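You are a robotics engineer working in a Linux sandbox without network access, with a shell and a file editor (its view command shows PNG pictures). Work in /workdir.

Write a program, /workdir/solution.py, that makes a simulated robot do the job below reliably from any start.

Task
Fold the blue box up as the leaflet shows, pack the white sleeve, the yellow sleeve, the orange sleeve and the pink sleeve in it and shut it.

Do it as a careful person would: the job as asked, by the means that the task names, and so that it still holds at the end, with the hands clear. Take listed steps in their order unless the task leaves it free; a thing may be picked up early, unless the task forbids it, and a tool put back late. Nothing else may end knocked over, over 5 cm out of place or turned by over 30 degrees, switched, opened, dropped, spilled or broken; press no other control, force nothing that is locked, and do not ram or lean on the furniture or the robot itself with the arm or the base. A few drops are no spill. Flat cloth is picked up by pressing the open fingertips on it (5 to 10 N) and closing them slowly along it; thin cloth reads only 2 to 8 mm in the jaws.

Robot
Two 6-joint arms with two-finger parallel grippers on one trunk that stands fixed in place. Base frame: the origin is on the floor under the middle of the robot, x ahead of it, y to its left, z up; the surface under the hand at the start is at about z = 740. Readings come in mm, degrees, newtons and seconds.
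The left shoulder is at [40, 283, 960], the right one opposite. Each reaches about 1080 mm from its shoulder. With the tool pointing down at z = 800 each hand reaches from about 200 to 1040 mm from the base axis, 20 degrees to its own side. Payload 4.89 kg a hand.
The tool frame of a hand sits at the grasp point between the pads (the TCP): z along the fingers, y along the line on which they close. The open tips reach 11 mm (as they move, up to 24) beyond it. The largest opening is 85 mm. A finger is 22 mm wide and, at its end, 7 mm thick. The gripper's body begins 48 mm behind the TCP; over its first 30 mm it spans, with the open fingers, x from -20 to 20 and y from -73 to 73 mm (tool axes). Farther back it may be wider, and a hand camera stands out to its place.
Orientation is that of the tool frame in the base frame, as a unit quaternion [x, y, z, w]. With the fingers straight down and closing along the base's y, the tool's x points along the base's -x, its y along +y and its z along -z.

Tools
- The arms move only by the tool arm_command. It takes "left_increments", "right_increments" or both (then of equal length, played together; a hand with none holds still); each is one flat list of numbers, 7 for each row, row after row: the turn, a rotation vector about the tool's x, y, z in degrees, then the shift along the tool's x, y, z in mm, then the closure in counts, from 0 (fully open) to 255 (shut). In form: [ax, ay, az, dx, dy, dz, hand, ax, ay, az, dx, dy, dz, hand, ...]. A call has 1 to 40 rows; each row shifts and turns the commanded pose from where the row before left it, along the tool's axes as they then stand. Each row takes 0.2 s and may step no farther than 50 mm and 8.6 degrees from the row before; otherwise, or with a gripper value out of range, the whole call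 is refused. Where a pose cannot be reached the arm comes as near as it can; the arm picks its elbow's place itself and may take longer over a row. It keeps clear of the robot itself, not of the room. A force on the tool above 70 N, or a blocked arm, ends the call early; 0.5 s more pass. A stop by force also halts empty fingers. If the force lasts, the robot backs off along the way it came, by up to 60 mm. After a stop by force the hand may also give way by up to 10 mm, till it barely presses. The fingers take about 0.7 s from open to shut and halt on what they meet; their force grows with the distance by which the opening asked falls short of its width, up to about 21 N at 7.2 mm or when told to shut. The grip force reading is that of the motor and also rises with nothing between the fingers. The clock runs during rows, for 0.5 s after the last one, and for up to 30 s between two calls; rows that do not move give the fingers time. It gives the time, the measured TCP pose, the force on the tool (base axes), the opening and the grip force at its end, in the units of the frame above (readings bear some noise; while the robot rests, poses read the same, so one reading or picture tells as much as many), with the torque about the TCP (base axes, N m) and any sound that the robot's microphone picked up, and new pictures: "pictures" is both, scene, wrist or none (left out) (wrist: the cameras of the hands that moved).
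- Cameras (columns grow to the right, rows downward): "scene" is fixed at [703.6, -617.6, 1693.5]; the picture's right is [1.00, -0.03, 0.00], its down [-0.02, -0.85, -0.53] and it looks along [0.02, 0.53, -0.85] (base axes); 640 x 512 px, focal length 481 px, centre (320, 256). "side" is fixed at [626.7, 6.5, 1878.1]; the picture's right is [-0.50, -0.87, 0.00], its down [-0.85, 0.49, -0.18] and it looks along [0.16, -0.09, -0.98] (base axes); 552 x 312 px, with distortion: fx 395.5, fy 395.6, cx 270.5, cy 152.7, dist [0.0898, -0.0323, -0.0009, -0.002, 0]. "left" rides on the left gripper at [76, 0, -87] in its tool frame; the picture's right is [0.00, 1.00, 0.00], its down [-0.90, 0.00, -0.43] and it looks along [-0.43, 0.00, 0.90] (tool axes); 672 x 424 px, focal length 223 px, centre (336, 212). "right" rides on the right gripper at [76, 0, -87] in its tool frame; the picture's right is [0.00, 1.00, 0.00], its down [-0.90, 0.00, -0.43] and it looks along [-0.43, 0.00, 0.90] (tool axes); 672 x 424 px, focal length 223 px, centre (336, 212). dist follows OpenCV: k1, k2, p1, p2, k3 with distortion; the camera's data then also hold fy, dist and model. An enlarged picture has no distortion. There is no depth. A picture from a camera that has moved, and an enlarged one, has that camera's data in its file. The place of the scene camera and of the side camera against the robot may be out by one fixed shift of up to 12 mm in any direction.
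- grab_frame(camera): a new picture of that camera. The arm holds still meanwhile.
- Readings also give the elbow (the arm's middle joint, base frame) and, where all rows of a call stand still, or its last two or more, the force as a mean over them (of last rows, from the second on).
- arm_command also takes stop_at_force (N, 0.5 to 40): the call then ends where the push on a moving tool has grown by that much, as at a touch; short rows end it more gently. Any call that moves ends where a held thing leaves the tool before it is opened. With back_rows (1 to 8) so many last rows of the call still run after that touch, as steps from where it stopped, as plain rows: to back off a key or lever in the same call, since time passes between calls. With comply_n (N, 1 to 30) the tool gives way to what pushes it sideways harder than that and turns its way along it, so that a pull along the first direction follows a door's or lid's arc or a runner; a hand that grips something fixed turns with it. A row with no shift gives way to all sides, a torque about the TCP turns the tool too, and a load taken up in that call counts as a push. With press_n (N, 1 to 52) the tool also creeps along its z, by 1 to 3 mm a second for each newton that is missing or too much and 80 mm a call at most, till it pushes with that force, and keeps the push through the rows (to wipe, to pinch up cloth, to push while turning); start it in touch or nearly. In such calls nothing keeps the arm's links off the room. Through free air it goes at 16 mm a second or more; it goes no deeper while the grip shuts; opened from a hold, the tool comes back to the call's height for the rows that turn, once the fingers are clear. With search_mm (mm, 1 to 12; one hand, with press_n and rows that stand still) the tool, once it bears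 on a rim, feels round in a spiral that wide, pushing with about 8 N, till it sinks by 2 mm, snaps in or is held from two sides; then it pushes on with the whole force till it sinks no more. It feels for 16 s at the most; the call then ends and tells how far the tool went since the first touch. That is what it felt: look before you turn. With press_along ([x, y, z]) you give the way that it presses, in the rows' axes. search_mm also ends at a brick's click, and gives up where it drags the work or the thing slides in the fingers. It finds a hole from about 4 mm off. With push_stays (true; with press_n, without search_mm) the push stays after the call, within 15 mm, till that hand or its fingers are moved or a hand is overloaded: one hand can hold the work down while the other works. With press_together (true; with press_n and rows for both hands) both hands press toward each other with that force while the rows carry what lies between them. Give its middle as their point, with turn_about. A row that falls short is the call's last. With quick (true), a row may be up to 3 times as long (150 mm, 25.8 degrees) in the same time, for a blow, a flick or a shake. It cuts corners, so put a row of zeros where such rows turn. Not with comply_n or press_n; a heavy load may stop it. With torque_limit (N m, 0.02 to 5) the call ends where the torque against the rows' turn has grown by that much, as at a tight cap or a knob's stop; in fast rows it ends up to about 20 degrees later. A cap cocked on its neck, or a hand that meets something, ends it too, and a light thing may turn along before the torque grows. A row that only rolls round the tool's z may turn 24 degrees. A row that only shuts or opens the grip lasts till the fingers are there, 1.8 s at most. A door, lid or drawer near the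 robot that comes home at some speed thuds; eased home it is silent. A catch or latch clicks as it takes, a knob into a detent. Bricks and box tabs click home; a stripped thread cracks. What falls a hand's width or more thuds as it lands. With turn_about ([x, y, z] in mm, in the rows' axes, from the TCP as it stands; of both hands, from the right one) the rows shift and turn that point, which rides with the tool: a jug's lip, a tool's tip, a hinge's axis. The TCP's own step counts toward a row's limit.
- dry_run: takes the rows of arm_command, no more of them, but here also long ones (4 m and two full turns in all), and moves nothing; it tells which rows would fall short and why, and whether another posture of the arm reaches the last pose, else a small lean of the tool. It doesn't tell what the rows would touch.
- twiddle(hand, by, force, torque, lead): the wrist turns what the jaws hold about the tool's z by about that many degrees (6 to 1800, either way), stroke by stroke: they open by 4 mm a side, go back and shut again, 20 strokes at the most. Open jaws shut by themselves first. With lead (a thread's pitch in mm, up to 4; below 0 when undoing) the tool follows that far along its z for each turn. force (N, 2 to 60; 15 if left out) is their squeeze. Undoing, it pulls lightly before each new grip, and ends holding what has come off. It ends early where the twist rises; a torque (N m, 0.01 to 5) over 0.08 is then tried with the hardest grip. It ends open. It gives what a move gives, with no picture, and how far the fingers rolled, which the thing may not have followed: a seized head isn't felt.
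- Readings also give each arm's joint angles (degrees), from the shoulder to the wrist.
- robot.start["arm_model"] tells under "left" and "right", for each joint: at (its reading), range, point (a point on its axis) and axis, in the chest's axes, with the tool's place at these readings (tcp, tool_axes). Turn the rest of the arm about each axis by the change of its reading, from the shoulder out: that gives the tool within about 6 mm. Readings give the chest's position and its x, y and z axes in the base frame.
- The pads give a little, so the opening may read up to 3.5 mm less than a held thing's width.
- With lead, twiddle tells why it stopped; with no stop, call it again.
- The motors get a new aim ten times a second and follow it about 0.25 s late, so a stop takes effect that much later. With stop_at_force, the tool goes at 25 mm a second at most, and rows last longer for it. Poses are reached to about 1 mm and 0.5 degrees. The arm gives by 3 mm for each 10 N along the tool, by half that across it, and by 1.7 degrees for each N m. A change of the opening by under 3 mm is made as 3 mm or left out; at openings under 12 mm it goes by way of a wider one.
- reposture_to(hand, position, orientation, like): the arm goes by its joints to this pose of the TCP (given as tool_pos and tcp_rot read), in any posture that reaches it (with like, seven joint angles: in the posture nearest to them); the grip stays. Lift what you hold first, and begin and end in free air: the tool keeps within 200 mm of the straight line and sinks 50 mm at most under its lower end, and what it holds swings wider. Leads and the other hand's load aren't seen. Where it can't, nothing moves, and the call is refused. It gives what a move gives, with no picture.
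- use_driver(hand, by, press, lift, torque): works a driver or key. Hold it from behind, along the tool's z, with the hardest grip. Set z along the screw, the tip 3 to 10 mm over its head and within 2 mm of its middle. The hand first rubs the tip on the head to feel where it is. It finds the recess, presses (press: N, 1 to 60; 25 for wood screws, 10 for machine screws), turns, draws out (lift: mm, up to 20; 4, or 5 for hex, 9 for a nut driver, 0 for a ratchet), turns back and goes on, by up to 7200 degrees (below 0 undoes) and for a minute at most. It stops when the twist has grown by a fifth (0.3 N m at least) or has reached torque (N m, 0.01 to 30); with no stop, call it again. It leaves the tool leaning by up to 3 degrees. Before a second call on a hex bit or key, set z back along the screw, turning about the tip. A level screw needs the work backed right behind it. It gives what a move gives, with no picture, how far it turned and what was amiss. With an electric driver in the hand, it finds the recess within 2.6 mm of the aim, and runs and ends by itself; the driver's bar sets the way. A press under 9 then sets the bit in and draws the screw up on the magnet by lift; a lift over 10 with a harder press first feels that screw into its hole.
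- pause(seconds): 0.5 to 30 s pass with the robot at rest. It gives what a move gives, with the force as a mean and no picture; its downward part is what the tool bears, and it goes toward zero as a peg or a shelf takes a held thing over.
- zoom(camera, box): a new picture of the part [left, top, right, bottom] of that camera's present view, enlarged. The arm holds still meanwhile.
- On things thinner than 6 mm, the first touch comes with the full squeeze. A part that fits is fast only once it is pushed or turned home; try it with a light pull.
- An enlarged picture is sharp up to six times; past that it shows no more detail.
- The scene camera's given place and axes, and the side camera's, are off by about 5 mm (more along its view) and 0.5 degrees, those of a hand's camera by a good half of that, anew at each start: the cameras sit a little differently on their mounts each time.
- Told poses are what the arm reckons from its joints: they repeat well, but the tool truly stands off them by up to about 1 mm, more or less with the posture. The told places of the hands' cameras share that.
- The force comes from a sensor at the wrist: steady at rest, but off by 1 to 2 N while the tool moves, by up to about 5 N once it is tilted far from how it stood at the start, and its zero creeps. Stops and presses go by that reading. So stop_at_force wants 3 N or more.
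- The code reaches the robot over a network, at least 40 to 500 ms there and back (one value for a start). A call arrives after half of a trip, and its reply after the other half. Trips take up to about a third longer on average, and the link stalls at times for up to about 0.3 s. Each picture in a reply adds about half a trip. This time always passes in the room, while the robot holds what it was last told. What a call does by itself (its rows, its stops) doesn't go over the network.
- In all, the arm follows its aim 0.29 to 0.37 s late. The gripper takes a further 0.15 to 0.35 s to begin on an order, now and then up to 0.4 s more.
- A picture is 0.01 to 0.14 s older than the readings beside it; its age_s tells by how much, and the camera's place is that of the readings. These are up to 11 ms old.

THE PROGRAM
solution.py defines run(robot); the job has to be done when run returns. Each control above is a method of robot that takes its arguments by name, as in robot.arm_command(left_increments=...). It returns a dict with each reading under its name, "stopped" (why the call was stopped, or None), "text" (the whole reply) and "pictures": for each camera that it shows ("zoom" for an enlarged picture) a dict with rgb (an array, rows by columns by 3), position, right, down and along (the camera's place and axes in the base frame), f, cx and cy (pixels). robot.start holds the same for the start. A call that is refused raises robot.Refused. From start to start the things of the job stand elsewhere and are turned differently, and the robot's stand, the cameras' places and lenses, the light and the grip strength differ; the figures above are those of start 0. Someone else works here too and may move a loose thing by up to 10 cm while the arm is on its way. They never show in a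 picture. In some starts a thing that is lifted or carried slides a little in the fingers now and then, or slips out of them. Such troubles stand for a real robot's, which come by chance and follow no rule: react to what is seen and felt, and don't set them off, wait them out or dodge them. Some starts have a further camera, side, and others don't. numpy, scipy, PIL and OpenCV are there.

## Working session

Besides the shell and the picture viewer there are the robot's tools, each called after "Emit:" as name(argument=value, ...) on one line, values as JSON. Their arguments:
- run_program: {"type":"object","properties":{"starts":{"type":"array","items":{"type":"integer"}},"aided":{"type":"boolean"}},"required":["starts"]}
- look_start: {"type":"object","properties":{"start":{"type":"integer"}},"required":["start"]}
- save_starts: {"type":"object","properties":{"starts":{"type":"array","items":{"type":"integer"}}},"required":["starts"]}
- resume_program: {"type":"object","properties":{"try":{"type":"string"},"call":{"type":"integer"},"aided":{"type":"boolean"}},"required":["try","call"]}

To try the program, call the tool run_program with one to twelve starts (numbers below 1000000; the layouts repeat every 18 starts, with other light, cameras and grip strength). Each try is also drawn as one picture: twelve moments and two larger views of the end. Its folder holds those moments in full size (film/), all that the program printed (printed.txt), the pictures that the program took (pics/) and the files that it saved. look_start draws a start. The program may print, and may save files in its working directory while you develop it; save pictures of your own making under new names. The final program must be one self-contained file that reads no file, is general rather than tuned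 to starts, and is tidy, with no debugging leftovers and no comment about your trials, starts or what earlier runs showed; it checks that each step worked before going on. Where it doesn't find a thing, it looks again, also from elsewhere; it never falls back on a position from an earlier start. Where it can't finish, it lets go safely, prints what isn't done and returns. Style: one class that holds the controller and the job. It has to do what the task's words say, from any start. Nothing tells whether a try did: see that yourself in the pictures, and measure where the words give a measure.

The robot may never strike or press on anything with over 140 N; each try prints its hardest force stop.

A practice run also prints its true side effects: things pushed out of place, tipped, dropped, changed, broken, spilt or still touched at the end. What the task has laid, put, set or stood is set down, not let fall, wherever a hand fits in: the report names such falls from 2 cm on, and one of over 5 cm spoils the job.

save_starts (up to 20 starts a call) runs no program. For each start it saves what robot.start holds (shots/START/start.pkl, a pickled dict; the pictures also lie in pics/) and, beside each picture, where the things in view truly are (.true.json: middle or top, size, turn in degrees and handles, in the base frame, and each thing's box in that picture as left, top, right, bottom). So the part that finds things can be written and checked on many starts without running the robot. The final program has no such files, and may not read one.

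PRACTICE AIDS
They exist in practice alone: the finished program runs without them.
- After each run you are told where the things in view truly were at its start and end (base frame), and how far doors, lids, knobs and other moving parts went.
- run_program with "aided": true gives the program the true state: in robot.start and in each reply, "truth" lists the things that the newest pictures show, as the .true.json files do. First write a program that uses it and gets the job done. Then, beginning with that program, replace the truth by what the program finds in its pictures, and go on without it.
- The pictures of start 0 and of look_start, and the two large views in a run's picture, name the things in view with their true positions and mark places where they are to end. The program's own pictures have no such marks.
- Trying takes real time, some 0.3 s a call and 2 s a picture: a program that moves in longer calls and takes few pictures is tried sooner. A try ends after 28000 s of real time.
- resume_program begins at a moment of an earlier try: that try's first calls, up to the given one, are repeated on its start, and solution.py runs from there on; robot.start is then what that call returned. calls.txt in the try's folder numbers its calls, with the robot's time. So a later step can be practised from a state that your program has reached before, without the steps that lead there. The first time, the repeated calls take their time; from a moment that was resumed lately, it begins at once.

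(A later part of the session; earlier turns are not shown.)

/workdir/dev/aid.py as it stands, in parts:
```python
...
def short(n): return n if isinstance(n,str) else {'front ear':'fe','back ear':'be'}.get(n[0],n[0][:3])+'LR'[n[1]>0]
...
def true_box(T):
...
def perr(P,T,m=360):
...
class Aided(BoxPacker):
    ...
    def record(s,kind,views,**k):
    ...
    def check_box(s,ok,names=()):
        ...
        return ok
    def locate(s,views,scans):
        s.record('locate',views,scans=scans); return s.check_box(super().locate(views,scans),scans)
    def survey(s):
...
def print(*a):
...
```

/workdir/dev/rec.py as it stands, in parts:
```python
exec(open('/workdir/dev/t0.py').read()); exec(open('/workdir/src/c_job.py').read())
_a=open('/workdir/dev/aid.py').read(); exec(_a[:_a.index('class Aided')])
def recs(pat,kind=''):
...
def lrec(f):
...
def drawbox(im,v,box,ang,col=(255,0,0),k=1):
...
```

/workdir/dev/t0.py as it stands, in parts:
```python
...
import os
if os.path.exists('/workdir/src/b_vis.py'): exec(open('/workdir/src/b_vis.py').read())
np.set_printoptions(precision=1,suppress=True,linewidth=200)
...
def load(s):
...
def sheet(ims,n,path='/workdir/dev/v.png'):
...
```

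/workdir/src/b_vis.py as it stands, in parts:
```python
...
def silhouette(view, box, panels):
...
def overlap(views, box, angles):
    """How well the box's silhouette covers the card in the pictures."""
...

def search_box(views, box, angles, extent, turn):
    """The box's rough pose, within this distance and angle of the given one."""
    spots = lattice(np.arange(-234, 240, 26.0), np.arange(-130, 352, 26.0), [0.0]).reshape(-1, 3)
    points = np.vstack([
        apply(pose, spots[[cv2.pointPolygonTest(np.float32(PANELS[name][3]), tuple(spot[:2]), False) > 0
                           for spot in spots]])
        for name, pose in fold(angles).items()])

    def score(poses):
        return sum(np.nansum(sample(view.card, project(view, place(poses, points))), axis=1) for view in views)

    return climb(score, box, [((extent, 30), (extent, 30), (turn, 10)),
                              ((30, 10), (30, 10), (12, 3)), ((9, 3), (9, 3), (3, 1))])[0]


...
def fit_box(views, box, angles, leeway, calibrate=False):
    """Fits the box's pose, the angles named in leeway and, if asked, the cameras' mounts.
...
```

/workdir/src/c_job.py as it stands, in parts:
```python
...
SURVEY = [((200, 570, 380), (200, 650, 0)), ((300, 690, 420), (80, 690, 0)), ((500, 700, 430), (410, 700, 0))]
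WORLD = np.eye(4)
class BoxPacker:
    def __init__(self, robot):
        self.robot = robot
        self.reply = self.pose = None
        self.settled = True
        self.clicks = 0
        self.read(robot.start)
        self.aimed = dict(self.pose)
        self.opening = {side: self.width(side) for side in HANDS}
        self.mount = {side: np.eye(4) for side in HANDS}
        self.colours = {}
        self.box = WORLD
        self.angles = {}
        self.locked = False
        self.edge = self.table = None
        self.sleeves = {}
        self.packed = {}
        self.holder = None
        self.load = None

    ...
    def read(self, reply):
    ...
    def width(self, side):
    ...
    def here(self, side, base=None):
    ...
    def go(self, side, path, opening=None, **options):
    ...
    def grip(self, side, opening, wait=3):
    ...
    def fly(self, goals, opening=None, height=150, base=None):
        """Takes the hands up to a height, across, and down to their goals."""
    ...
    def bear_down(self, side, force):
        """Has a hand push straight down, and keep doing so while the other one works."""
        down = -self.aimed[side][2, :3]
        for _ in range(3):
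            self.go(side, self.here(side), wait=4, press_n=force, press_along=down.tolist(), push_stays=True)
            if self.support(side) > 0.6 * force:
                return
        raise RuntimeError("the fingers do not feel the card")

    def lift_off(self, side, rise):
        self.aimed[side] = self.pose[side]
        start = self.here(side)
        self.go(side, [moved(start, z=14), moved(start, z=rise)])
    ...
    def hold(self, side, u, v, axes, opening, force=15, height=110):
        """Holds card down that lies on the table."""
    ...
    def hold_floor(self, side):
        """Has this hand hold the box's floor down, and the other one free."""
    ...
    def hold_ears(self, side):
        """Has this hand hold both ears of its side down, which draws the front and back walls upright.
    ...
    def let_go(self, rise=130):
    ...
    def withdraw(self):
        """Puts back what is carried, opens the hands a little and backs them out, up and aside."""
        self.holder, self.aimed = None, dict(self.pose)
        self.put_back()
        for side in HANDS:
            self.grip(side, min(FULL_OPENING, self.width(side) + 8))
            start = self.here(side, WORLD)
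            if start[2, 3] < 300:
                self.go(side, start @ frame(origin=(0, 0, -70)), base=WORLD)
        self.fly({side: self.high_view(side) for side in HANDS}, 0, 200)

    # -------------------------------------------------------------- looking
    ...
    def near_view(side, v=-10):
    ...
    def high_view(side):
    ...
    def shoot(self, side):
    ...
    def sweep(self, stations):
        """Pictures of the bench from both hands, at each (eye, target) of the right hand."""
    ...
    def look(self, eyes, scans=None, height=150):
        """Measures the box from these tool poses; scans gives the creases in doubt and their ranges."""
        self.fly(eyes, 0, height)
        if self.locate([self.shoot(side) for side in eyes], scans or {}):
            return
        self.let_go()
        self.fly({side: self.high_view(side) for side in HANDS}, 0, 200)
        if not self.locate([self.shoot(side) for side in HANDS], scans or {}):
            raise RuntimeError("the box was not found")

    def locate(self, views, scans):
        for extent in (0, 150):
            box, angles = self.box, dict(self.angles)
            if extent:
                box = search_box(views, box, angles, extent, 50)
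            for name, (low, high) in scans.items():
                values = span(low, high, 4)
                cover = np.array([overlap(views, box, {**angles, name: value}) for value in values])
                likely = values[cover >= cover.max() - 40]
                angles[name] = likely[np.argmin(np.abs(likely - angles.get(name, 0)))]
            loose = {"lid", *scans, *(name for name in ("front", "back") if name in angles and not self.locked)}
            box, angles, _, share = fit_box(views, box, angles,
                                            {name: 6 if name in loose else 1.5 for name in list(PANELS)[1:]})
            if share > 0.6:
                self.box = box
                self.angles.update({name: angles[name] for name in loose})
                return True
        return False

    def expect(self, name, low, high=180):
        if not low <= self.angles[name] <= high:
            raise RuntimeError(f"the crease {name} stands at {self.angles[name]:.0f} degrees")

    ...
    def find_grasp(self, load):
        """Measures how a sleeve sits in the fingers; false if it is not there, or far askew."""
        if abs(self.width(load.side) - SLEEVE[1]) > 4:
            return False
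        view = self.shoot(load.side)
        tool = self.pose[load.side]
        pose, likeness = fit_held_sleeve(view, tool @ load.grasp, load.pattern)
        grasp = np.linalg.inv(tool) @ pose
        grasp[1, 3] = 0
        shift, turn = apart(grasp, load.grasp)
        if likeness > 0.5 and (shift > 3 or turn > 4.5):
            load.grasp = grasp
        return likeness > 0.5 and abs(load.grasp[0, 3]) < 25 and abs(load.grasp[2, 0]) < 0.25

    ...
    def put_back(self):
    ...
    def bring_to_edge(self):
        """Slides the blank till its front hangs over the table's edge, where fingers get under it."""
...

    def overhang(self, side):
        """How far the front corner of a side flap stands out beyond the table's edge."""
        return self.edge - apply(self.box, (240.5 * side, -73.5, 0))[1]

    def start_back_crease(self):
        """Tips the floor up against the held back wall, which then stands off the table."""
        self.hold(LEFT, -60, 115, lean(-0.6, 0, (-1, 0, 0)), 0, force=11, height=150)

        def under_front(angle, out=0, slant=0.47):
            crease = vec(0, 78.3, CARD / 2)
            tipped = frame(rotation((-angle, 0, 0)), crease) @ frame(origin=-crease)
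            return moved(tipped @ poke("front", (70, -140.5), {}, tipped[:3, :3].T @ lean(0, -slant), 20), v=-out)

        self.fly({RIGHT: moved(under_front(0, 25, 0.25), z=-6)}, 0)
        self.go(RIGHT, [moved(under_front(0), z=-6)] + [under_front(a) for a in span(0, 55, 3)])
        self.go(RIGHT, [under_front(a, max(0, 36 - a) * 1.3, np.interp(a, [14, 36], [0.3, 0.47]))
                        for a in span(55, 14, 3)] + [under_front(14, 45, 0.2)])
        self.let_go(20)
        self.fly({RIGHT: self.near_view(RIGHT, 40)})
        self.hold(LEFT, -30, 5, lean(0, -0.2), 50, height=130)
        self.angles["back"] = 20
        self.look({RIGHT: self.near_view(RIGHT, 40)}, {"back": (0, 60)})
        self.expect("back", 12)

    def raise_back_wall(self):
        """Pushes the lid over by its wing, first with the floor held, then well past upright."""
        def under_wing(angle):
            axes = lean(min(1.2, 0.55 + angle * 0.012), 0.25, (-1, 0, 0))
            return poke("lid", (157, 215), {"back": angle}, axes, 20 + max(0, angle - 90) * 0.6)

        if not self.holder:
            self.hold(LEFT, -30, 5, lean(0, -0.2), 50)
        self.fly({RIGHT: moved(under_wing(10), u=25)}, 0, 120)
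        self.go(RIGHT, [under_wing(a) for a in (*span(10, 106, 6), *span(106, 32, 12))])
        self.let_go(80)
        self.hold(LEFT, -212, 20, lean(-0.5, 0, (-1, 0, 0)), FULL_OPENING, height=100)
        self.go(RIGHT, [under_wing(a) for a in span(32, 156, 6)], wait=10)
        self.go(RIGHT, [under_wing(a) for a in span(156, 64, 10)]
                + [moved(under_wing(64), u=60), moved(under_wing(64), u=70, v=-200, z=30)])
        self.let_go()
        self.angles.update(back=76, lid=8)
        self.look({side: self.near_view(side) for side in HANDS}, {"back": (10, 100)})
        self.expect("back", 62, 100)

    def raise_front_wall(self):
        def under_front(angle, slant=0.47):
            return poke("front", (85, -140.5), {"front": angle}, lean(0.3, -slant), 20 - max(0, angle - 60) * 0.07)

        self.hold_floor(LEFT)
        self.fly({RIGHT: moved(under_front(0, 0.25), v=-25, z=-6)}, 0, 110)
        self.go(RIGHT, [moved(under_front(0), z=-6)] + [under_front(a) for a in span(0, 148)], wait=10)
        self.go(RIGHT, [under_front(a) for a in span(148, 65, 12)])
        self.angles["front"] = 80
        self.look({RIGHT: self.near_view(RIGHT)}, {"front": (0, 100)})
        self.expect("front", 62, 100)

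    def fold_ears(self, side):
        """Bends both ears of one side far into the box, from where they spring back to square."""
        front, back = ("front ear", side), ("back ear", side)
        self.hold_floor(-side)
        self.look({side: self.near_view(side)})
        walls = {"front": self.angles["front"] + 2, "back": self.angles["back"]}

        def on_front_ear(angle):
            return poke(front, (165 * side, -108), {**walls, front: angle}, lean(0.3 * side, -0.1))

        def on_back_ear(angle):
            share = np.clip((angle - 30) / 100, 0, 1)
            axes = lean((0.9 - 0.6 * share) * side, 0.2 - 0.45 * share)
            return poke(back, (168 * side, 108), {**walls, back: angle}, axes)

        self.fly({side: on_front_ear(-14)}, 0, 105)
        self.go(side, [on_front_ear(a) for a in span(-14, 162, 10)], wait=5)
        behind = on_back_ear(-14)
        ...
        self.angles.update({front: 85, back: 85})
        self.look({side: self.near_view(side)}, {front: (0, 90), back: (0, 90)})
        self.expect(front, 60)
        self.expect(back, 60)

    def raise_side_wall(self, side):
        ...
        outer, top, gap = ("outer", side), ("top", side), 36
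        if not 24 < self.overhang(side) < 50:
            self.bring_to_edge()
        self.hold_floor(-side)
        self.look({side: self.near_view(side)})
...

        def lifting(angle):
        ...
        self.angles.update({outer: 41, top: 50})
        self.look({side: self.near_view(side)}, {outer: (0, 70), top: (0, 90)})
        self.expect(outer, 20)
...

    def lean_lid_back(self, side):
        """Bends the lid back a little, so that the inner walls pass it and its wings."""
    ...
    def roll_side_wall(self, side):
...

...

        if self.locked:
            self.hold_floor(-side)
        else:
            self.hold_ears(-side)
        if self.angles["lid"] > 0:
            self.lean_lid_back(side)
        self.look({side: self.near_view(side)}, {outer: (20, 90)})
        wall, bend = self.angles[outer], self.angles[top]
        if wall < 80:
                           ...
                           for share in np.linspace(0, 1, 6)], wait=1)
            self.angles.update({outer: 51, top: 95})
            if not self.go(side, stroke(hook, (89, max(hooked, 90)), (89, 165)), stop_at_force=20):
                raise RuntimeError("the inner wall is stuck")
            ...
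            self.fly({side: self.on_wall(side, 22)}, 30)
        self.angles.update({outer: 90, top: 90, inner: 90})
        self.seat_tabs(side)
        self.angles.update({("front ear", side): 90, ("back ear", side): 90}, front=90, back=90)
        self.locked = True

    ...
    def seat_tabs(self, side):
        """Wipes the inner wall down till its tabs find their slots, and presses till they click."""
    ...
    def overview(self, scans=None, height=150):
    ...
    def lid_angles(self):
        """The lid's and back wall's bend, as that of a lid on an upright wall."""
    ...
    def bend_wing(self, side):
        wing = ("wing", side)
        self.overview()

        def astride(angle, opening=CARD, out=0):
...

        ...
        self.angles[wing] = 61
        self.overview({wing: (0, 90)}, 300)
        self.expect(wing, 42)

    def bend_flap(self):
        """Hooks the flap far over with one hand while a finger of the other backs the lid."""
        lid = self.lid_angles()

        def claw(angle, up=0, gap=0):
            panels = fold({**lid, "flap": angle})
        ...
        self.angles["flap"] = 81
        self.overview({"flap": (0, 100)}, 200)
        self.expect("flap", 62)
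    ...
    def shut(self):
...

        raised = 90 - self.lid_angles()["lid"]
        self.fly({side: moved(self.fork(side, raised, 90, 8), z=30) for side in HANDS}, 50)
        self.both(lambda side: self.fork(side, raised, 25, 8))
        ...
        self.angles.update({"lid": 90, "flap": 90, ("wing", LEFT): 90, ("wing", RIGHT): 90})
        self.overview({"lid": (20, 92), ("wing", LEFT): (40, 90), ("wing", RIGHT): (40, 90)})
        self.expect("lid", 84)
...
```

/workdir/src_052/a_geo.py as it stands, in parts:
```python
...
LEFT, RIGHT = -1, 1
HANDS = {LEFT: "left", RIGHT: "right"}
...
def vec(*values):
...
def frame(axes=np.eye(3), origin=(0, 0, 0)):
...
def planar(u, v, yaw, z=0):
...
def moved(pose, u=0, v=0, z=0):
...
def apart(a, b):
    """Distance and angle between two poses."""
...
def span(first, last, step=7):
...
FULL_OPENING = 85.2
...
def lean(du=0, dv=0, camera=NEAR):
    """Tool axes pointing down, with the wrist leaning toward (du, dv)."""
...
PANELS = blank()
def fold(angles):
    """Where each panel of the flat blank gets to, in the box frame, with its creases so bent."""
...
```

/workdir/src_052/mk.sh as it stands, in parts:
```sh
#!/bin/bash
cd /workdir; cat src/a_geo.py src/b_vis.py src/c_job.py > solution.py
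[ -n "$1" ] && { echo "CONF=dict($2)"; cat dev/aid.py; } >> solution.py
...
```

```bash
cd /workdir && cat > dev/t30.py <<'EOF'
exec(open('/workdir/dev/rec.py').read())
import time
rng=np.random.default_rng(0)
F=recs(sys.argv[1],'locate'); print(len(F))
out=[]
for f in F:
    R=lrec(f); B,ang=true_box(R['T'])
    if B is None: continue
    V=R['V']; a=dict(R['angles'])
    for n in R['scans']:
        if n in ang: a[n]=ang[n]
    lee={name: 6 if name in ('lid','front','back',*R['scans']) else 1.5 for name in list(PANELS)[1:]}
    def iou(box,an):
        P=fold(an); i=u=0
        for v in V:
            m=silhouette(v,box,P)>0; c=v.card>0; k=np.isfinite(v.card); i+=(m&c).sum(); u+=((m|c)&k).sum()
        return i/u
    box,an,_,sh=fit_box(V,B,a,lee); e=perr(box,B)
    t=rng.uniform(0,2*np.pi); d=rng.uniform(15,100)
    b2,an2,_,sh2=fit_box(V,B@planar(d*np.cos(t),d*np.sin(t),rng.uniform(-10,10)),a,lee); e2=perr(b2,B)
    out.append((R['stage'],len(V),sh,iou(box,an),np.abs(e[:2]).max(),sh2,iou(b2,an2),np.abs(e2[:2]).max(),abs(e2[2])))
out=np.array(out); np.save('/workdir/dev/o30.npy',out); np.set_printoptions(precision=2)
for st in sorted(set(out[:,0])):
    o=out[out[:,0]==st]; w=o[(o[:,7]>5)|(o[:,8]>2.5)]
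    print(int(st),len(o),'good share',np.percentile(o[:,2],[0,50]),'iou',np.percentile(o[:,3],[0,50]),'err',o[:,4].max().round(1),'| wrong',len(w),*(['share',w[:,5].max().round(2),'iou',w[:,6].max().round(2)] if len(w) else []))
EOF
time python3 dev/t30.py 053
```

```text
157
2 18 good share [0.95 0.98] iou [0.82 0.83] err 2.2 | wrong 9 share 0.3 iou 0.68
3 6 good share [0.95 0.99] iou [0.88 0.89] err 1.9 | wrong 4 share 0.55 iou 0.85
4 6 good share [0.91 0.94] iou [0.83 0.84] err 1.6 | wrong 2 share 0.29 iou 0.55
5 6 good share [0.87 0.9 ] iou [0.85 0.87] err 2.1 | wrong 4 share 0.38 iou 0.67
6 12 good share [0.88 0.93] iou [0.85 0.88] err 1.8 | wrong 7 share 0.23 iou 0.67
7 12 good share [0.95 0.98] iou [0.86 0.88] err 1.8 | wrong 9 share 0.35 iou 0.75
8 12 good share [0.9  0.94] iou [0.82 0.86] err 2.2 | wrong 10 share 0.35 iou 0.79
9 24 good share [0.88 0.94] iou [0.82 0.84] err 2.3 | wrong 20 share 0.38 iou 0.63
10 7 good share [0.47 0.88] iou [0.69 0.71] err 20.2 | wrong 7 share 0.59 iou 0.58
11 18 good share [0.06 0.75] iou [0.32 0.63] err 59.8 | wrong 16 share 0.63 iou 0.67
12 6 good share [0.9  0.93] iou [0.57 0.63] err 2.7 | wrong 2 share 0.38 iou 0.42
13 3 good share [0.89 0.9 ] iou [0.57 0.62] err 1.7 | wrong 3 share 0.18 iou 0.34
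14 3 good share [0.89 0.91] iou [0.54 0.6 ] err 2.4 | wrong 3 share 0.26 iou 0.31
15 3 good share [0.9  0.95] iou [0.42 0.44] err 3.0 | wrong 1 share 0.21 iou 0.18
17 3 good share [0.86 0.91] iou [0.4  0.41] err 2.6 | wrong 3 share 0.31 iou 0.3
18 6 good share [0.88 0.9 ] iou [0.33 0.33] err 2.9 | wrong 2 share 0.33 iou 0.21
19 6 good share [0.88 0.9 ] iou [0.32 0.33] err 2.8 | wrong 3 share 0.27 iou 0.2
20 3 good share [0.89 0.9 ] iou [0.31 0.32] err 2.5 | wrong 1 share 0.38 iou 0.23
21 3 good share [0.95 0.95] iou [0.42 0.44] err 1.4 | wrong 1 share 0.4 iou 0.23
real	2m2.259s
user	2m26.317s
sys	0m0.224s
```

```bash
cd /workdir && python3 - <<'EOF'
import numpy as np
o=np.load('dev/o30.npy'); np.set_printoptions(precision=2,suppress=True,linewidth=150)
print(o[(o[:,0]==10)|(o[:,0]==11)][:,[0,1,2,4]].T)
EOF
python3 - <<'EOF'
import re
p='/workdir/src/c_job.py'; s=open(p).read()
def rep(a,b,n=1):
    global s
    assert s.count(a)==n,(a,s.count(a)); s=s.replace(a,b)
rep('''        self.angles = {}
        self.locked = False
''','''        self.angles = {}
        self.doubts = {}
        self.locked = False
''')
rep('''        """Puts back what is carried, opens the hands a little and backs them out, up and aside."""
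        self.holder, self.aimed = None, dict(self.pose)
        self.put_back()
        for side in HANDS:
            self.grip(side, min(FULL_OPENING, self.width(side) + 8))
            start = self.here(side, WORLD)
            if start[2, 3] < 300:
                self.go(side, start @ frame(origin=(0, 0, -70)), base=WORLD)
        self.fly({side: self.high_view(side) for side in HANDS}, 0, 200)
''','''        """Puts back what is carried, and backs the hands out: last the one that holds the box down."""
        self.put_back()
        for side in sorted(HANDS, key=lambda side: side == self.holder):
            self.aimed[side] = start = self.pose[side]
            if start[2, 3] < 320:
                self.grip(side, min(FULL_OPENING, self.width(side) + 14))
                self.go(side, start @ frame(origin=(0, 0, -70)), base=WORLD, step=15)
        self.holder = None
        self.fly({side: self.high_view(side) for side in HANDS}, 0, 200)
''')
rep('''        self.fly(eyes, 0, height)
        if self.locate([self.shoot(side) for side in eyes], scans or {}):
            return
        self.let_go()
        self.fly({side: self.high_view(side) for side in HANDS}, 0, 200)
        if not self.locate([self.shoot(side) for side in HANDS], scans or {}):
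            raise RuntimeError("the box was not found")
''','''        self.fly(eyes, 0, height)
        before = self.box
        if not self.locate([self.shoot(side) for side in eyes], scans or {}):
            raise RuntimeError("the box does not show as it should")
        if self.holder and apart(before, self.box)[0] > 30:
            raise RuntimeError("the box has moved")

    def find_box_again(self):
        """After a mishap, finds the box and how the creases stand that were being bent."""
        views = [self.shoot(side) for side in HANDS]
        if not self.locate(views, self.doubts):
            self.locate(views + self.sweep(SURVEY[:2]), self.doubts, 0.5)
''')
rep('''    def locate(self, views, scans):
        for extent in (0, 150):
            box, angles = self.box, dict(self.angles)
            if extent:
                box = search_box(views, box, angles, extent, 50)
            for name, (low, high) in scans.items():
                values = span(low, high, 4)
                cover = np.array([overlap(views, box, {**angles, name: value}) for value in values])
                likely = values[cover >= cover.max() - 40]
                angles[name] = likely[np.argmin(np.abs(likely - angles.get(name, 0)))]
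            loose = {"lid", *scans, *(name for name in ("front", "back") if name in angles and not self.locked)}
            box, angles, _, share = fit_box(views, box, angles,
                                            {name: 6 if name in loose else 1.5 for name in list(PANELS)[1:]})
            if share > 0.6:
                self.box = box
                self.angles.update({name: angles[name] for name in loose})
                return True
        return False
''','''    def locate(self, views, scans, least=0.72):
        """Fits the box to the pictures: from where it was, then from where a search puts it."""
        loose = {"lid", *scans, *(name for name in ("front", "back") if name in self.angles and not self.locked)}
        box, angles, fits = self.box, self.angles, []
        for extent in (0, 150, 30):
            if extent:
                box = search_box(views, box, angles, extent, extent / 3)
            angles = scan_creases(views, box, self.angles if extent == 150 else angles, scans)
            box, angles, _, share = fit_box(views, box, angles,
                                            {name: 6 if name in loose else 1.5 for name in list(PANELS)[1:]})
            fits.append((share, box, angles))
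            if share > 0.82:
                break
        share, box, angles = max(fits, key=lambda fit: fit[0])
        if share > least:
            self.box = box
            self.angles.update({name: angles[name] for name in loose})
        return share > least
''')
open(p,'w').write(s)
p='/workdir/src/b_vis.py'; s=open(p).read()
rep('''def search_box(views''','''def scan_creases(views, box, angles, scans):
    """The angles, with each crease of scans set within its range to where it covers the card best."""
    angles = dict(angles)
    for name, (low, high) in list(scans.items()) * min(len(scans), 2):
        values = span(low, high, 4)
        cover = np.array([overlap(views, box, {**angles, name: value}) for value in values])
        likely = values[cover >= cover.max() - 40]
        angles[name] = likely[np.argmin(np.abs(likely - angles.get(name, 0)))]
    return angles


def search_box(views''')
open(p,'w').write(s)
EOF
```

```text
[[10.   11.   11.   11.   11.   10.   11.   11.   11.   11.   10.   10.   11.   11.   11.   11.   11.   10.   11.   10.   11.   11.   11.   10.
  11.  ]
 [ 1.    1.    1.    1.    2.    1.    1.    1.    1.    2.    1.    1.    1.    1.    2.    1.    2.    1.    1.    1.    1.    1.    2.    1.
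   1.  ]
 [ 0.87  0.93  0.67  0.1   0.21  0.94  0.84  0.76  0.06  0.14  0.89  0.47  0.78  0.43  0.66  0.59  0.74  0.89  0.82  0.88  0.8   0.95  0.76  0.88
   0.85]
 [ 1.61  2.08  0.54 14.48 37.95  1.37  1.28  4.17  4.25 59.76  0.94 20.23  3.32 14.27  2.82  3.65  1.8   1.35  0.66  1.53  1.76  3.41  3.34  1.31
   0.26]]
```

```bash
cd /workdir && cat > dev/t31.py <<'EOF'
exec(open('/workdir/dev/rec.py').read())
ims=[]
for f in recs('053','locate'):
    if not re.search(r'rec_11_',f): continue
    R=lrec(f); B,ang=true_box(R['T'])
    if B is None or len(R['V'])>1: continue
    j=BoxPacker.__new__(BoxPacker); j.box=R['box']; j.angles=dict(R['angles']); j.locked=True
    if apart(j.box,B)[0]>20: continue
    V=R['V']; a=scan_creases(V,j.box,j.angles,R['scans'])
    box,an,_,sh=fit_box(V,j.box,a,{name: 6 if name in ('lid',*R['scans']) else 1.5 for name in list(PANELS)[1:]})
    print(R['f'],round(sh,2),perr(box,B),{short(n):(round(an[n]),round(x)) for n,x in ang.items() if abs(an[n]-x)>3})
    if sh<0.83: ims.append(drawbox(V[0].rgb.copy(),V[0],box,an))
sheet(ims[:4],2)
EOF
python3 dev/t31.py
```

```text
053_start19/11_023_locate 0.91 [-0.1 -1.9 -0.1] {}
053_start20/11_024_locate 0.85 [-0.4 -1.  -0.2] {}
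053_start22/11_026_locate 0.7 [-3.3 -2.2 -0.1] {'lid': (14, 4)}
053_start22/11_029_locate 0.6 [-1.9  0.2 -0.4] {}
053_start24/11_026_locate 0.82 [ 0.3 -0.5  0.2] {}
053_start25/11_021_locate 0.81 [-1.1 -1.6 -0.3] {}
053_start28/11_030_locate 0.85 [ 0.3 -0.1 -0.1] {}
```

View /workdir/dev/v.png

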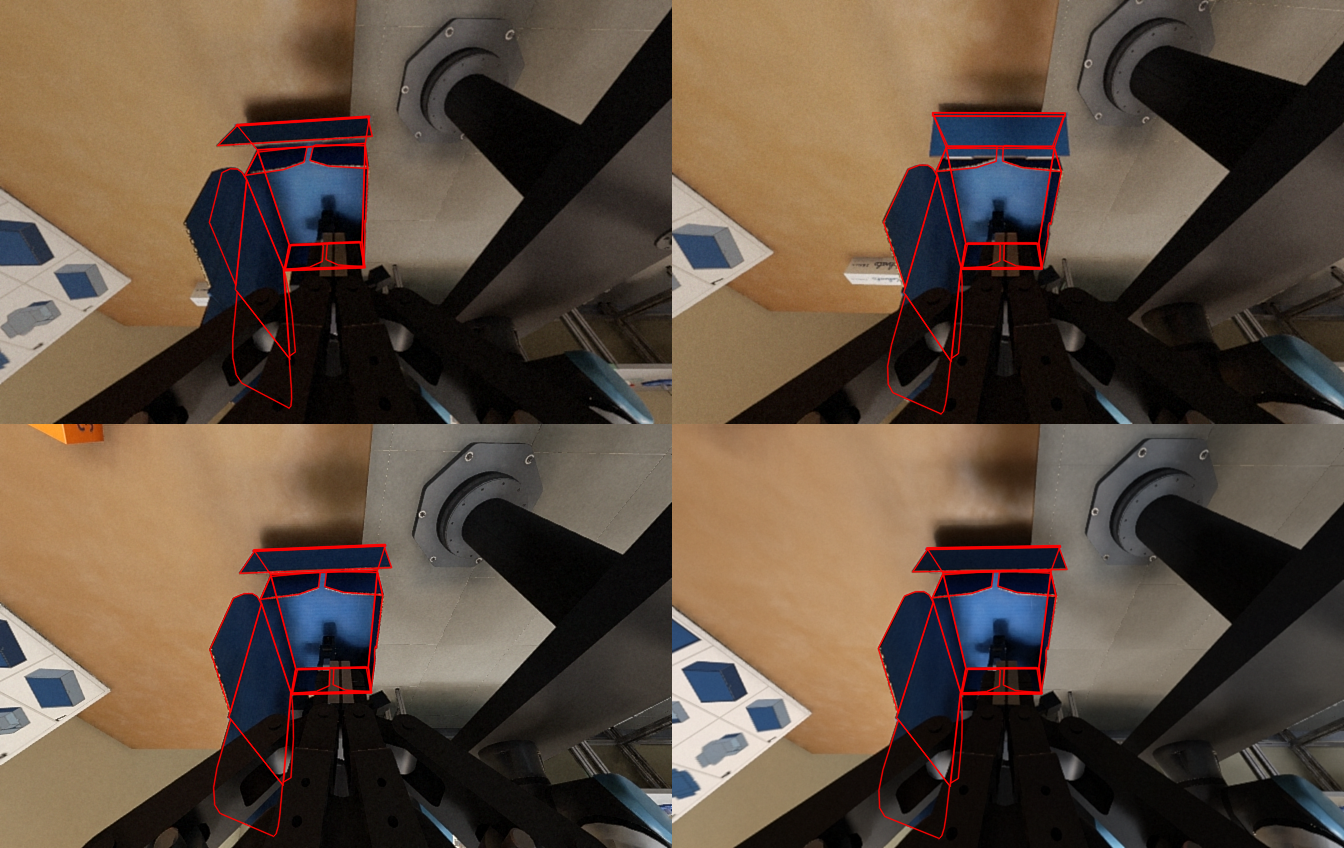

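```bash
cd /workdir && cat > dev/ed.py <<'EOF'
class Ed:
    def __init__(s,p): s.p='/workdir/src/'+p; s.s=open(s.p).read()
    def __call__(s,a,b,n=1):
        assert s.s.count(a)==n,(a,s.s.count(a)); s.s=s.s.replace(a,b); open(s.p,'w').write(s.s)
EOF
python3 - <<'EOF'
exec(open('/workdir/dev/ed.py').read()); rep=Ed('c_job.py')
rep('''    def locate(self, views, scans, least=0.72):
        """Fits the box to the pictures: from where it was, then from where a search puts it."""
        loose = {"lid", *scans, *(name for name in ("front", "back") if name in self.angles and not self.locked)}
''','''    def locate(self, views, scans, least=0.68):
        """Fits the box to the pictures: from where it was, then from where a search puts it."""
        if "lid" in self.angles:
            scans = {"lid": self.angles["lid"] + vec(-16, 16), **scans}
        loose = {*scans, *(name for name in ("front", "back") if name in self.angles and not self.locked)}
''')
rep("            if share > 0.82:\n","            if share > 0.8:\n")
# doubts per step
rep('''        """Tips the floor up against the held back wall, which then stands off the table."""
''','''        """Tips the floor up against the held back wall, which then stands off the table."""
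        self.doubts = {"back": (0, 60)}
        self.keep_at_edge()
''')
rep('''self.look({RIGHT: self.near_view(RIGHT, 40)}, {"back": (0, 60)})''','''self.look({RIGHT: self.near_view(RIGHT, 40)}, self.doubts)''')
rep('''        if not self.holder:
            self.hold(LEFT, -30, 5, lean(0, -0.2), 50)
''','''        self.doubts = {"back": (10, 100)}
        if not self.holder:
            self.hold(LEFT, -30, 5, lean(0, -0.2), 50)
''')
rep('''for side in HANDS}, {"back": (10, 100)})''','''for side in HANDS}, self.doubts)''')
rep('''        self.hold_floor(LEFT)
        self.fly({RIGHT: moved(under_front(0, 0.25)''','''        self.doubts = {"front": (0, 100)}
        self.keep_at_edge()
        self.hold_floor(LEFT)
        self.fly({RIGHT: moved(under_front(0, 0.25)''')
rep('''{RIGHT: self.near_view(RIGHT)}, {"front": (0, 100)})''','''{RIGHT: self.near_view(RIGHT)}, self.doubts)''')
rep('''        self.hold_floor(-side)
        self.look({side: self.near_view(side)})
        walls =''','''        self.doubts = {front: (0, 90), back: (0, 90)}
        self.hold_floor(-side)
        self.look({side: self.near_view(side)})
        walls =''')
rep('''{side: self.near_view(side)}, {front: (0, 90), back: (0, 90)})''','''{side: self.near_view(side)}, self.doubts)''')
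rep('''        if not 24 < self.overhang(side) < 50:
            self.bring_to_edge()
''','''        self.doubts = {outer: (0, 70), top: (0, 90)}
        self.keep_at_edge(side)
''')
rep('''{side: self.near_view(side)}, {outer: (0, 70), top: (0, 90)})''','''{side: self.near_view(side)}, self.doubts)''')
rep('''    def overhang(self, side):''','''    def keep_at_edge(self, side=0):
        if not 24 < self.overhang(side) < 50:
            self.bring_to_edge()

    def overhang(self, side):''')
rep('''        if self.locked:
            self.hold_floor(-side)
        else:
            self.hold_ears(-side)
        if self.angles["lid"] > 0:
            self.lean_lid_back(side)
        self.look({side: self.near_view(side)}, {outer: (20, 90)})
''','''        self.doubts = {outer: (10, 90), top: (30, 180)}
        if self.locked:
            self.hold_floor(-side)
        else:
            self.hold_ears(-side)
        self.lean_lid_back(side)
        self.look({side: self.near_view(side)}, {outer: (10, 90)})
''')
rep('''            self.angles.update({outer: 51, top: 95})
''','')
rep('''        self.angles.update({outer: 90, top: 90, inner: 90})
        self.seat_tabs(side)
        self.angles.update({("front ear", side): 90, ("back ear", side): 90}, front=90, back=90)
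''','''        self.seat_tabs(side)
        self.angles.update(dict.fromkeys(("front", "back", ("front ear", side), ("back ear", side), outer, top, inner), 90))
''')
rep('''        wing = ("wing", side)
''','''        wing = ("wing", side)
        self.doubts = {wing: (0, 90)}
''')
rep("self.overview({wing: (0, 90)}, 300)","self.overview(self.doubts, 300)")
rep('''        lid = self.lid_angles()

''','''        self.doubts = {"flap": (0, 100)}
        lid = self.lid_angles()

''')
rep('''self.overview({"flap": (0, 100)}, 200)''','''self.overview(self.doubts, 200)''')
rep('''        raised = 90 - self.lid_angles()["lid"]
''','''        self.doubts = {"lid": (-10, 92), ("wing", LEFT): (40, 90), ("wing", RIGHT): (40, 90), "flap": (50, 95)}
        raised = 90 - self.lid_angles()["lid"]
''')
rep('''self.overview({"lid": (20, 92), ("wing", LEFT): (40, 90), ("wing", RIGHT): (40, 90)})''','''self.overview(self.doubts)''')
rep('''        for _ in range(3):
            try:
                action(*arguments)
                return True
            except (RuntimeError, self.robot.Refused) as error:
                print(f"Could not {title}: {error}.")
                self.withdraw()
        return False
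''','''        """Tries a step up to four times; after a failure, the hands back out and look afresh."""
        self.doubts = {}
        for earlier in range(4):
            try:
                if earlier and self.table is not None:
                    self.find_box_again()
                action(*arguments)
                return True
            except (RuntimeError, self.robot.Refused) as error:
                print(f"Could not {title}: {error}.")
                with suppress(RuntimeError, self.robot.Refused):
                    self.withdraw()
        return False
''')
rep('''        views = [self.shoot(side) for side in HANDS]
        if not self.locate(views, self.doubts):
            self.locate(views + self.sweep(SURVEY[:2]), self.doubts, 0.5)
''','''        self.fly({side: self.high_view(side) for side in HANDS}, 0, 200)
        views = [self.shoot(side) for side in HANDS]
        if not (self.locate(views, self.doubts) or self.locate(views + self.sweep(SURVEY[1:]), self.doubts, 0.5)):
            raise RuntimeError("the box was not found")
''')
rep("(shift > 3 or turn > 4.5)","(shift > 4 or turn > 4.5)")
rep=Ed('a_geo.py'); rep("import re\n","import re\nfrom contextlib import suppress\n")
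s=open('/workdir/dev/aid.py').read()
s=s.replace('''    def locate(s,views,scans):
        s.record('locate',views,scans=scans); return s.check_box(super().locate(views,scans),scans)''','''    def locate(s,views,scans,*a):
        s.record('locate',views,scans=scans); return s.check_box(super().locate(views,scans,*a),scans)''')
open('/workdir/dev/aid.py','w').write(s)
EOF
cat > dev/t32.py <<'EOF'
exec(open('/workdir/dev/rec.py').read())
import time
rng=np.random.default_rng(1); bad=0; n=0
for f in recs(sys.argv[1],'locate')[::int(sys.argv[2])]:
    R=lrec(f); B,ang=true_box(R['T'])
    if B is None: continue
    for shift in (0,1):
        j=BoxPacker.__new__(BoxPacker); j.box=R['box']; j.angles=dict(R['angles']); j.locked=R['stage']>10
        far=apart(j.box,B)[0]>20
        if shift:
            if far: continue
            t=rng.uniform(0,2*np.pi); d=rng.uniform(30,100); j.box=B@planar(d*np.cos(t),d*np.sin(t),rng.uniform(-15,15))
        sc=R['scans']
        if far and R['stage']==11: sc={('outer',1):(10,90),('top',1):(30,180)}; j.angles[('inner',1)]=0
        t0=time.time(); ok=j.locate(R['V'],sc); e=perr(j.box,B); n+=1
        da={short(k):(round(j.angles.get(k,0)),round(x)) for k,x in ang.items() if abs(j.angles.get(k,0)-x)>(5 if k in('lid','back','front') else 14) and 'ear' not in k[0]}
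        if not ok or np.abs(e[:2]).max()>3.5 or abs(e[2])>1.5 or da or far: bad+=1; print(R['f'],shift,'far' if far else '',ok,e,da,round(time.time()-t0,1))
print(n,bad)
EOF
time python3 dev/t32.py 053 1
```

```text
053_start19/04_010_locate 1  False [-40.9  74.7  -5.9] {} 2.0
053_start19/06_012_locate 1  False [13.9 46.3  7.5] {} 1.3
053_start19/06_013_locate 1  False [-12.1  62.8  14.4] {'back': (74, 66), 'front': (79, 72)} 1.6
053_start19/07_014_locate 1  False [ 78.4 -19.3   1.2] {} 1.2
053_start19/08_017_locate 1  False [ 12.2 -71.9  12.5] {} 1.6
053_start19/09_018_locate 1  False [64.9 16.5 -1.2] {} 2.0
053_start19/09_020_locate 1  False [-40.2 -26.6  10.2] {} 1.4
053_start19/09_021_locate 1  False [-65.6  -3.9   7.6] {} 1.6
053_start19/10_022_locate 1  False [52.3 70.   5.5] {} 1.5
053_start19/11_024_locate 0 far False [76.1 -4.5  2.3] {'topR': (95, 55)} 1.7
053_start19/11_025_locate 0 far False [-10.  140.9 -81.3] {'flap': (0, 43)} 1.6
053_start19/11_026_locate 0 far False [ -5.7 124.4 -81.4] {'topR': (95, 49)} 2.8
053_start20/06_013_locate 1  False [ 47.  -36.6   2.7] {} 1.4
053_start20/06_014_locate 1  False [76.2 11.8 12.6] {'back': (76, 68), 'front': (81, 74)} 1.7
053_start20/07_015_locate 1  False [ 42.7 -81.5   4.8] {} 1.0
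053_start20/07_016_locate 1  False [ 2.3 83.8 -8.6] {} 1.7
053_start20/08_017_locate 1  False [ 16.8 -30.    9.8] {} 1.5
053_start20/08_018_locate 1  False [28.8 48.3 -5.5] {} 1.7
053_start20/09_021_locate 1  False [58.5 45.9 -3.6] {} 1.4
053_start20/09_022_locate 1  False [-11.7 -74.9  -2.1] {} 1.6
053_start20/10_023_locate 1  False [ 49.9 -55.    9.3] {} 1.4
053_start20/11_024_locate 1  False [-37.1  57.   -9.1] {} 1.7
053_start20/11_025_locate 0 far False [88.6 -2.7  2. ] {'outR': (51, 37), 'topR': (95, 55), 'lid': (7, 1)} 1.7
053_start20/11_026_locate 0 far False [-51.6 125.4 -87. ] {'flap': (0, 43), 'lid': (14, 23)} 1.7
053_start20/11_027_locate 0 far False [-50.1 138.3 -87.1] {'outR': (51, 22)} 2.9
053_start22/05_013_locate 1  False [-40.6  46.   -4. ] {} 1.5
053_start22/06_015_locate 1  False [-20.4  47.8   2.3] {'back': (75, 67), 'front': (79, 73)} 1.6
053_start22/07_017_locate 1  False [  4.2 -71.7  12.5] {} 1.5
053_start22/08_018_locate 1  False [-24.1 -60.4 -12.7] {} 1.3
053_start22/08_019_locate 1  False [-44.8   3.3 -11. ] {} 1.7
053_start22/09_020_locate 1  False [-84.9  -3.2  -6.1] {} 2.2
053_start22/09_022_locate 1  False [ 56.7 -12.7  -6.1] {} 1.4
053_start22/10_024_locate 1  False [21.9 53.1 -8. ] {} 1.5
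053_start22/10_025_locate 0  False [ 1.9 -0.7  0.1] {} 1.4
053_start22/10_025_locate 1  False [ 31.1 -48.1  14.2] {} 1.4
053_start22/11_026_locate 1  False [-55.5 -55.6   0.6] {'lid': (14, 4)} 1.4
053_start22/11_027_locate 0 far False [98.7 -5.4  1.1] {'outR': (90, 27), 'innR': (0, 32), 'topR': (90, 53), 'lid': (14, 6)} 1.6
053_start22/11_028_locate 0 far True [-2.3  1.8 -0.4] {'innR': (0, 32)} 1.8
053_start22/11_029_locate 0  False [-2.1  3.4 -0.2] {} 1.4
053_start22/11_029_locate 1  False [-20.9  53.8  13.2] {} 1.5
053_start22/11_030_locate 0  True [-1.7  1.5 -0. ] {'innR': (90, 32), 'topR': (90, 53)} 2.5
053_start22/11_030_locate 1  True [-1.6  1.5 -0. ] {'innR': (90, 32), 'topR': (90, 53)} 2.6
053_start24/02_010_locate 0 far True [ 1.  -0.6 -0.1] {} 0.3
053_start24/05_014_locate 1  False [ 25.8 -17.5  -5.9] {} 1.4
053_start24/06_015_locate 1  False [48.3 -0.3 10.5] {} 1.3
053_start24/06_016_locate 1  False [-68.1 -53.3   3.9] {'back': (74, 66), 'front': (80, 74)} 1.4
053_start24/07_017_locate 1  False [-54.1  63.2 -14.2] {} 1.2
053_start24/07_018_locate 1  False [-52.9  18.4  -0.7] {} 1.5
053_start24/08_019_locate 1  False [31.7 32.8  1.9] {} 1.3
053_start24/08_020_locate 1  False [-65.   55.4   3.2] {} 1.5
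053_start24/09_022_locate 1  False [-19.9  82.4  -7.5] {} 2.0
053_start24/09_023_locate 1  False [86.7 44.3  1.2] {} 1.3
053_start24/09_024_locate 1  False [ 10.  -66.3   3.3] {} 1.5
053_start24/10_025_locate 1  False [42.1  9.1  5.2] {} 1.3
053_start24/11_026_locate 1  False [-37.1 -17.6  13.6] {} 1.4
053_start24/15_040_locate 1  False [ 82.2 -24.4   5.1] {} 1.2
053_start24/17_046_locate 1  False [ 53.8 -79.2 -14.3] {} 1.0
053_start24/19_053_locate 1  True [1.7 2.3 0.1] {'winR': (93, 61)} 0.8
053_start24/20_054_locate 0  True [ 1.9  1.4 -0.2] {'flap': (34, 78)} 0.7
053_start25/05_009_locate 1  False [38.5 42.1 -4.8] {} 1.4
053_start25/06_010_locate 1  False [ 41.8 -42.1 -12.5] {} 1.3
053_start25/06_011_locate 1  False [ 65.9 -32.7 -11.5] {'back': (76, 67), 'front': (81, 74)} 1.6
053_start25/07_012_locate 1  False [ 47.4  40.9 -12.2] {} 1.3
053_start25/08_014_locate 1  False [ 30.  -79.6  12.5] {} 1.4
053_start25/08_015_locate 1  False [-37.7 -68.9 -10.1] {} 1.6
053_start25/09_018_locate 1  False [  1.1 -34.6 -10. ] {} 1.4
053_start25/09_019_locate 1  False [-11.6  67.5   1.7] {} 1.7
053_start25/10_020_locate 1  False [-59.7   0.4   2.3] {'lid': (6, -1)} 1.5
053_start25/11_021_locate 1  False [ 60.7 -12.9  10.1] {} 1.6
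053_start25/11_022_locate 0 far False [20.7 -2.9 -0.7] {} 1.7
053_start25/11_023_locate 0 far True [-0.6  2.2 -0.6] {'innR': (0, 21), 'topR': (83, 60)} 0.8
053_start25/13_027_locate 1  False [ 71.3 -24.7   2.5] {} 1.4
053_start25/15_036_locate 1  False [ 64.1  75.3 -14.9] {} 1.3
053_start25/20_048_locate 0  True [-0.2  1.8 -0.2] {'flap': (36, 78), 'lid': (-3, 3)} 0.6
053_start25/20_048_locate 1  True [-0.3  1.9 -0.1] {'lid': (-3, 3)} 0.7
053_start28/05_018_locate 1  False [ 36.4 -87.4   4.9] {} 1.5
053_start28/06_019_locate 1  False [32.4 51.6 -1.8] {} 1.3
053_start28/06_020_locate 1  False [-38.2 -41.9   5.3] {'back': (75, 68), 'front': (80, 74)} 1.6
053_start28/08_023_locate 1  False [-31.8 -82.4  -4.3] {} 1.3
053_start28/08_024_locate 1  False [ 81.7 -29.5  14.4] {} 1.4
053_start28/09_027_locate 1  False [-74.   10.9  -3.5] {} 1.2
053_start28/09_028_locate 1  False [58.2 -4.6 -6. ] {} 1.5
053_start28/10_029_locate 1  False [ 24.5 -57.7  -6.8] {'lid': (6, -1)} 1.3
053_start28/11_030_locate 1  False [-21.9  93.8  13.9] {} 1.4
053_start28/13_034_locate 1  False [-44.4  31.8  14.2] {} 1.3
053_start28/14_037_locate 1  False [ 35.1  64.  -13.8] {} 1.4
053_start28/17_046_locate 1  False [-13.4 -89.8 -13.5] {} 1.2
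053_start28/18_051_locate 1  True [1.3 2.4 0.3] {'winL': (35, 61)} 0.7
053_start28/20_054_locate 0  True [ 1.   2.4 -0.1] {'lid': (-2, 3)} 0.5
053_start28/20_054_locate 1  True [ 1.1  2.4 -0.1] {'lid': (-2, 3)} 1.4
303 90
real	4m4.016s
user	4m33.633s
sys	0m0.880s
```

```bash
cd /workdir && python3 - <<'EOF'
exec(open('/workdir/dev/ed.py').read()); rep=Ed('c_job.py')
a=rep.s[rep.s.index('    def locate('):rep.s.index('    def expect(')]
rep(a,'''    def locate(self, views, scans, least=0.68):
        """Fits the box to the pictures: from where it was, then from where a search puts it."""
        loose = {"lid", *scans, *(name for name in ("front", "back") if name in self.angles and not self.locked)}

        def fit(box, angles, scans):
            return fit_box(views, box, scan_creases(views, box, angles, scans),
                           {name: 6 if name in loose else 1.5 for name in list(PANELS)[1:]})

        fits = [fit(self.box, self.angles, scans)]
        if fits[0][-1] < 0.8:
            scans = {**scans, "lid": scans.get("lid", self.angles.get("lid", 0) + vec(-16, 16))}
            fits.append(fit(self.box, self.angles, scans))
            fits.append(fit(search_box(views, self.box, self.angles, 150, 50), self.angles, scans))
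            fits.append(fit(*fits[-1][:2], scans))
        box, angles, _, share = max(fits, key=lambda fit: fit[-1])
        if share > least:
            self.box = box
            self.angles.update({name: angles[name] for name in loose})
        return share > least

''')
EOF
time python3 dev/t32.py 053 2 | cut -c1-130
cat > dev/t33.py <<'EOF'
exec(open('/workdir/dev/rec.py').read())
for f in recs(sys.argv[1],'locate'):
    if not re.search(r'rec_(18|19|20)_',f): continue
    R=lrec(f); B,ang=true_box(R['T'])
    for n,(lo,hi) in R['scans'].items():
        c=np.array([overlap(R['V'],R['box'],{**R['angles'],n:x}) for x in range(0,101,10)]); print(R['f'],short(n),ang.get(n),(c-c.max()).astype(int))
EOF
python3 dev/t33.py 053
```

```text
053_start19/06_012_locate 1  False [81.5 14.3  1.1] {} 1.5
053_start19/07_014_locate 1  False [-40.9  74.7  -5.9] {} 1.5
053_start19/09_020_locate 1  False [-12.1  62.8  14.4] {} 1.8
053_start19/10_022_locate 1  False [ 78.4 -19.3   1.2] {} 1.8
053_start19/11_024_locate 0 far True [ 24.6  40.6 -22.5] {'topR': (104, 55), 'lid': (11, 5)} 2.2
053_start19/11_026_locate 0 far False [ -5.7 124.4 -81.4] {'topR': (95, 49)} 3.7
053_start20/05_012_locate 1  False [ 12.2 -71.9  12.5] {} 1.5
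053_start20/06_014_locate 1  False [64.9 16.5 -1.2] {'back': (76, 68), 'front': (81, 74)} 2.0
053_start20/07_016_locate 1  False [69.2 28.6 10.6] {} 1.7
053_start20/08_018_locate 1  False [-40.2 -26.6  10.2] {} 2.0
053_start20/09_022_locate 1  False [52.3 70.   5.5] {} 2.1
053_start20/11_024_locate 1  False [ 10.  -42.2   9.1] {} 1.9
053_start20/11_026_locate 0 far False [-51.6 125.4 -87. ] {'flap': (0, 43), 'lid': (14, 23)} 2.0
053_start22/06_014_locate 1  False [-16.6 -86.9  -6.5] {} 1.3
053_start22/07_016_locate 1  False [16.2 73.   9.2] {} 1.5
053_start22/08_018_locate 1  False [39.5 -9.2 -0.5] {} 1.7
053_start22/09_022_locate 1  False [76.2 11.8 12.6] {} 1.6
053_start22/11_026_locate 1  False [ 2.3 83.8 -8.6] {'lid': (14, 4)} 1.9
053_start22/11_028_locate 0 far True [-2.4  1.6 -0.4] {'innR': (0, 32)} 3.3
053_start22/11_030_locate 0  True [-1.7  1.5 -0. ] {'innR': (90, 32), 'topR': (90, 53)} 3.1
053_start22/11_030_locate 1  True [-1.7  1.5 -0. ] {'innR': (90, 32), 'topR': (90, 53)} 3.2
053_start24/02_010_locate 0 far True [ 1.  -0.6 -0.1] {} 0.4
053_start24/05_014_locate 1  False [-15.3 -39.6  -3.1] {} 1.8
053_start24/06_016_locate 1  False [48.3  1.8 -2.4] {'back': (74, 66), 'front': (80, 74)} 2.1
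053_start24/07_018_locate 1  False [58.5 45.9 -3.6] {} 1.9
053_start24/08_020_locate 1  False [-11.7 -74.9  -2.1] {} 2.1
053_start24/11_026_locate 1  False [47.  -1.1 -7.3] {} 2.0
053_start24/17_046_locate 1  False [-67.3  36.5  -1.3] {} 1.5
053_start24/21_055_locate 1  True [ 1.6  0.5 -0.2] {'winL': (72, 89)} 0.7
053_start25/06_010_locate 1  False [  4.2 -71.7  12.5] {} 1.4
053_start25/08_014_locate 1  False [-44.8   3.3 -11. ] {} 1.7
053_start25/09_018_locate 1  False [  7.9 -66.3 -10.5] {} 1.7
053_start25/10_020_locate 1  False [ 56.7 -12.7  -6.1] {'lid': (6, -1)} 1.7
053_start25/11_022_locate 0 far True [-3.8 -0.1 -0.5] {} 1.8
053_start25/15_036_locate 1  False [ 31.1 -48.1  14.2] {} 1.8
053_start25/20_048_locate 0  True [-0.2  1.8 -0.1] {'lid': (-3, 3)} 0.6
053_start25/20_048_locate 1  True [-0.3  1.9 -0.2] {'lid': (-3, 3)} 2.9
053_start28/05_018_locate 1  False [ -0.7 -61.   -8.7] {} 1.6
053_start28/07_022_locate 1  False [48.3 -0.3 10.5] {} 1.9
053_start28/08_024_locate 1  False [-68.1 -53.3   3.9] {} 1.9
053_start28/09_026_locate 1  False [-54.1  63.2 -14.2] {} 2.5
053_start28/09_028_locate 1  False [-52.9  18.4  -0.7] {} 2.0
053_start28/11_030_locate 1  False [31.7 32.8  1.9] {} 1.8
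053_start28/14_037_locate 1  False [ 52.3 -62.2   3.1] {} 1.6
053_start28/21_055_locate 1  True [1.2 1.8 0. ] {'winL': (74, 88)} 0.7
152 45
053_start24/18_051_locate winL 60.1 [-1286  -954  -617  -244  -100   -34     0   -20   -40   -37   -52]
053_start24/19_053_locate winR 60.6 [-1268  -936  -593  -244   -57     0   -44   -55   -53   -54   -50]
053_start24/20_054_locate flap 78.1 [-2272 -1741 -1044  -288   -65   -76   -63   -44     0   -20   -35]
053_start25/18_045_locate winL 60.3 [-1236  -917  -574  -207   -73     0   -27   -66   -54   -75   -66]
053_start25/19_047_locate winR 60.2 [-1384 -1052  -696  -349  -124   -46     0    -2    -7   -20   -49]
053_start25/20_048_locate flap 78.1 [-2361 -1843 -1215  -475   -74   -99   -83   -50     0   -22   -31]
053_start28/18_051_locate winL 60.7 [-1347 -1017  -651  -289   -62     0     0   -20   -18   -38   -43]
053_start28/19_053_locate winR 60.4 [-1476 -1169  -768  -409  -115   -47   -10    -9     0   -38   -75]
053_start28/20_054_locate flap 78.1 [-2545 -2025 -1341  -547   -60   -70   -51   -21     0    -8   -36]
real	2m47.270s
user	3m10.720s
sys	0m0.604s
```

```bash
cd /workdir && cat > dev/t34.py <<'EOF'
exec(open('/workdir/dev/rec.py').read())
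ims=[]
for f in [recs('053_start19','012_locate')[0],recs('053_start19','024_locate')[0]]:
    R=lrec(f); B,ang=true_box(R['T']); V=R['V']
    b=search_box(V,B@planar(60,20,5),R['angles'],150,50); print(perr(b,B),overlap(V,b,R['angles']),overlap(V,B,R['angles']))
    ims.append(drawbox(V[0].rgb.copy(),V[0],b,R['angles'])); ims.append(np.uint8(np.nan_to_num(V[0].card)*127+128)[...,None].repeat(3,2))
sheet(ims,2)
EOF
python3 dev/t34.py
```

```text
[-43.1  77.7 -38. ] 18467.465 38376.457
[  3.7  35.7 -24. ] 4951.293 5491.5264
```

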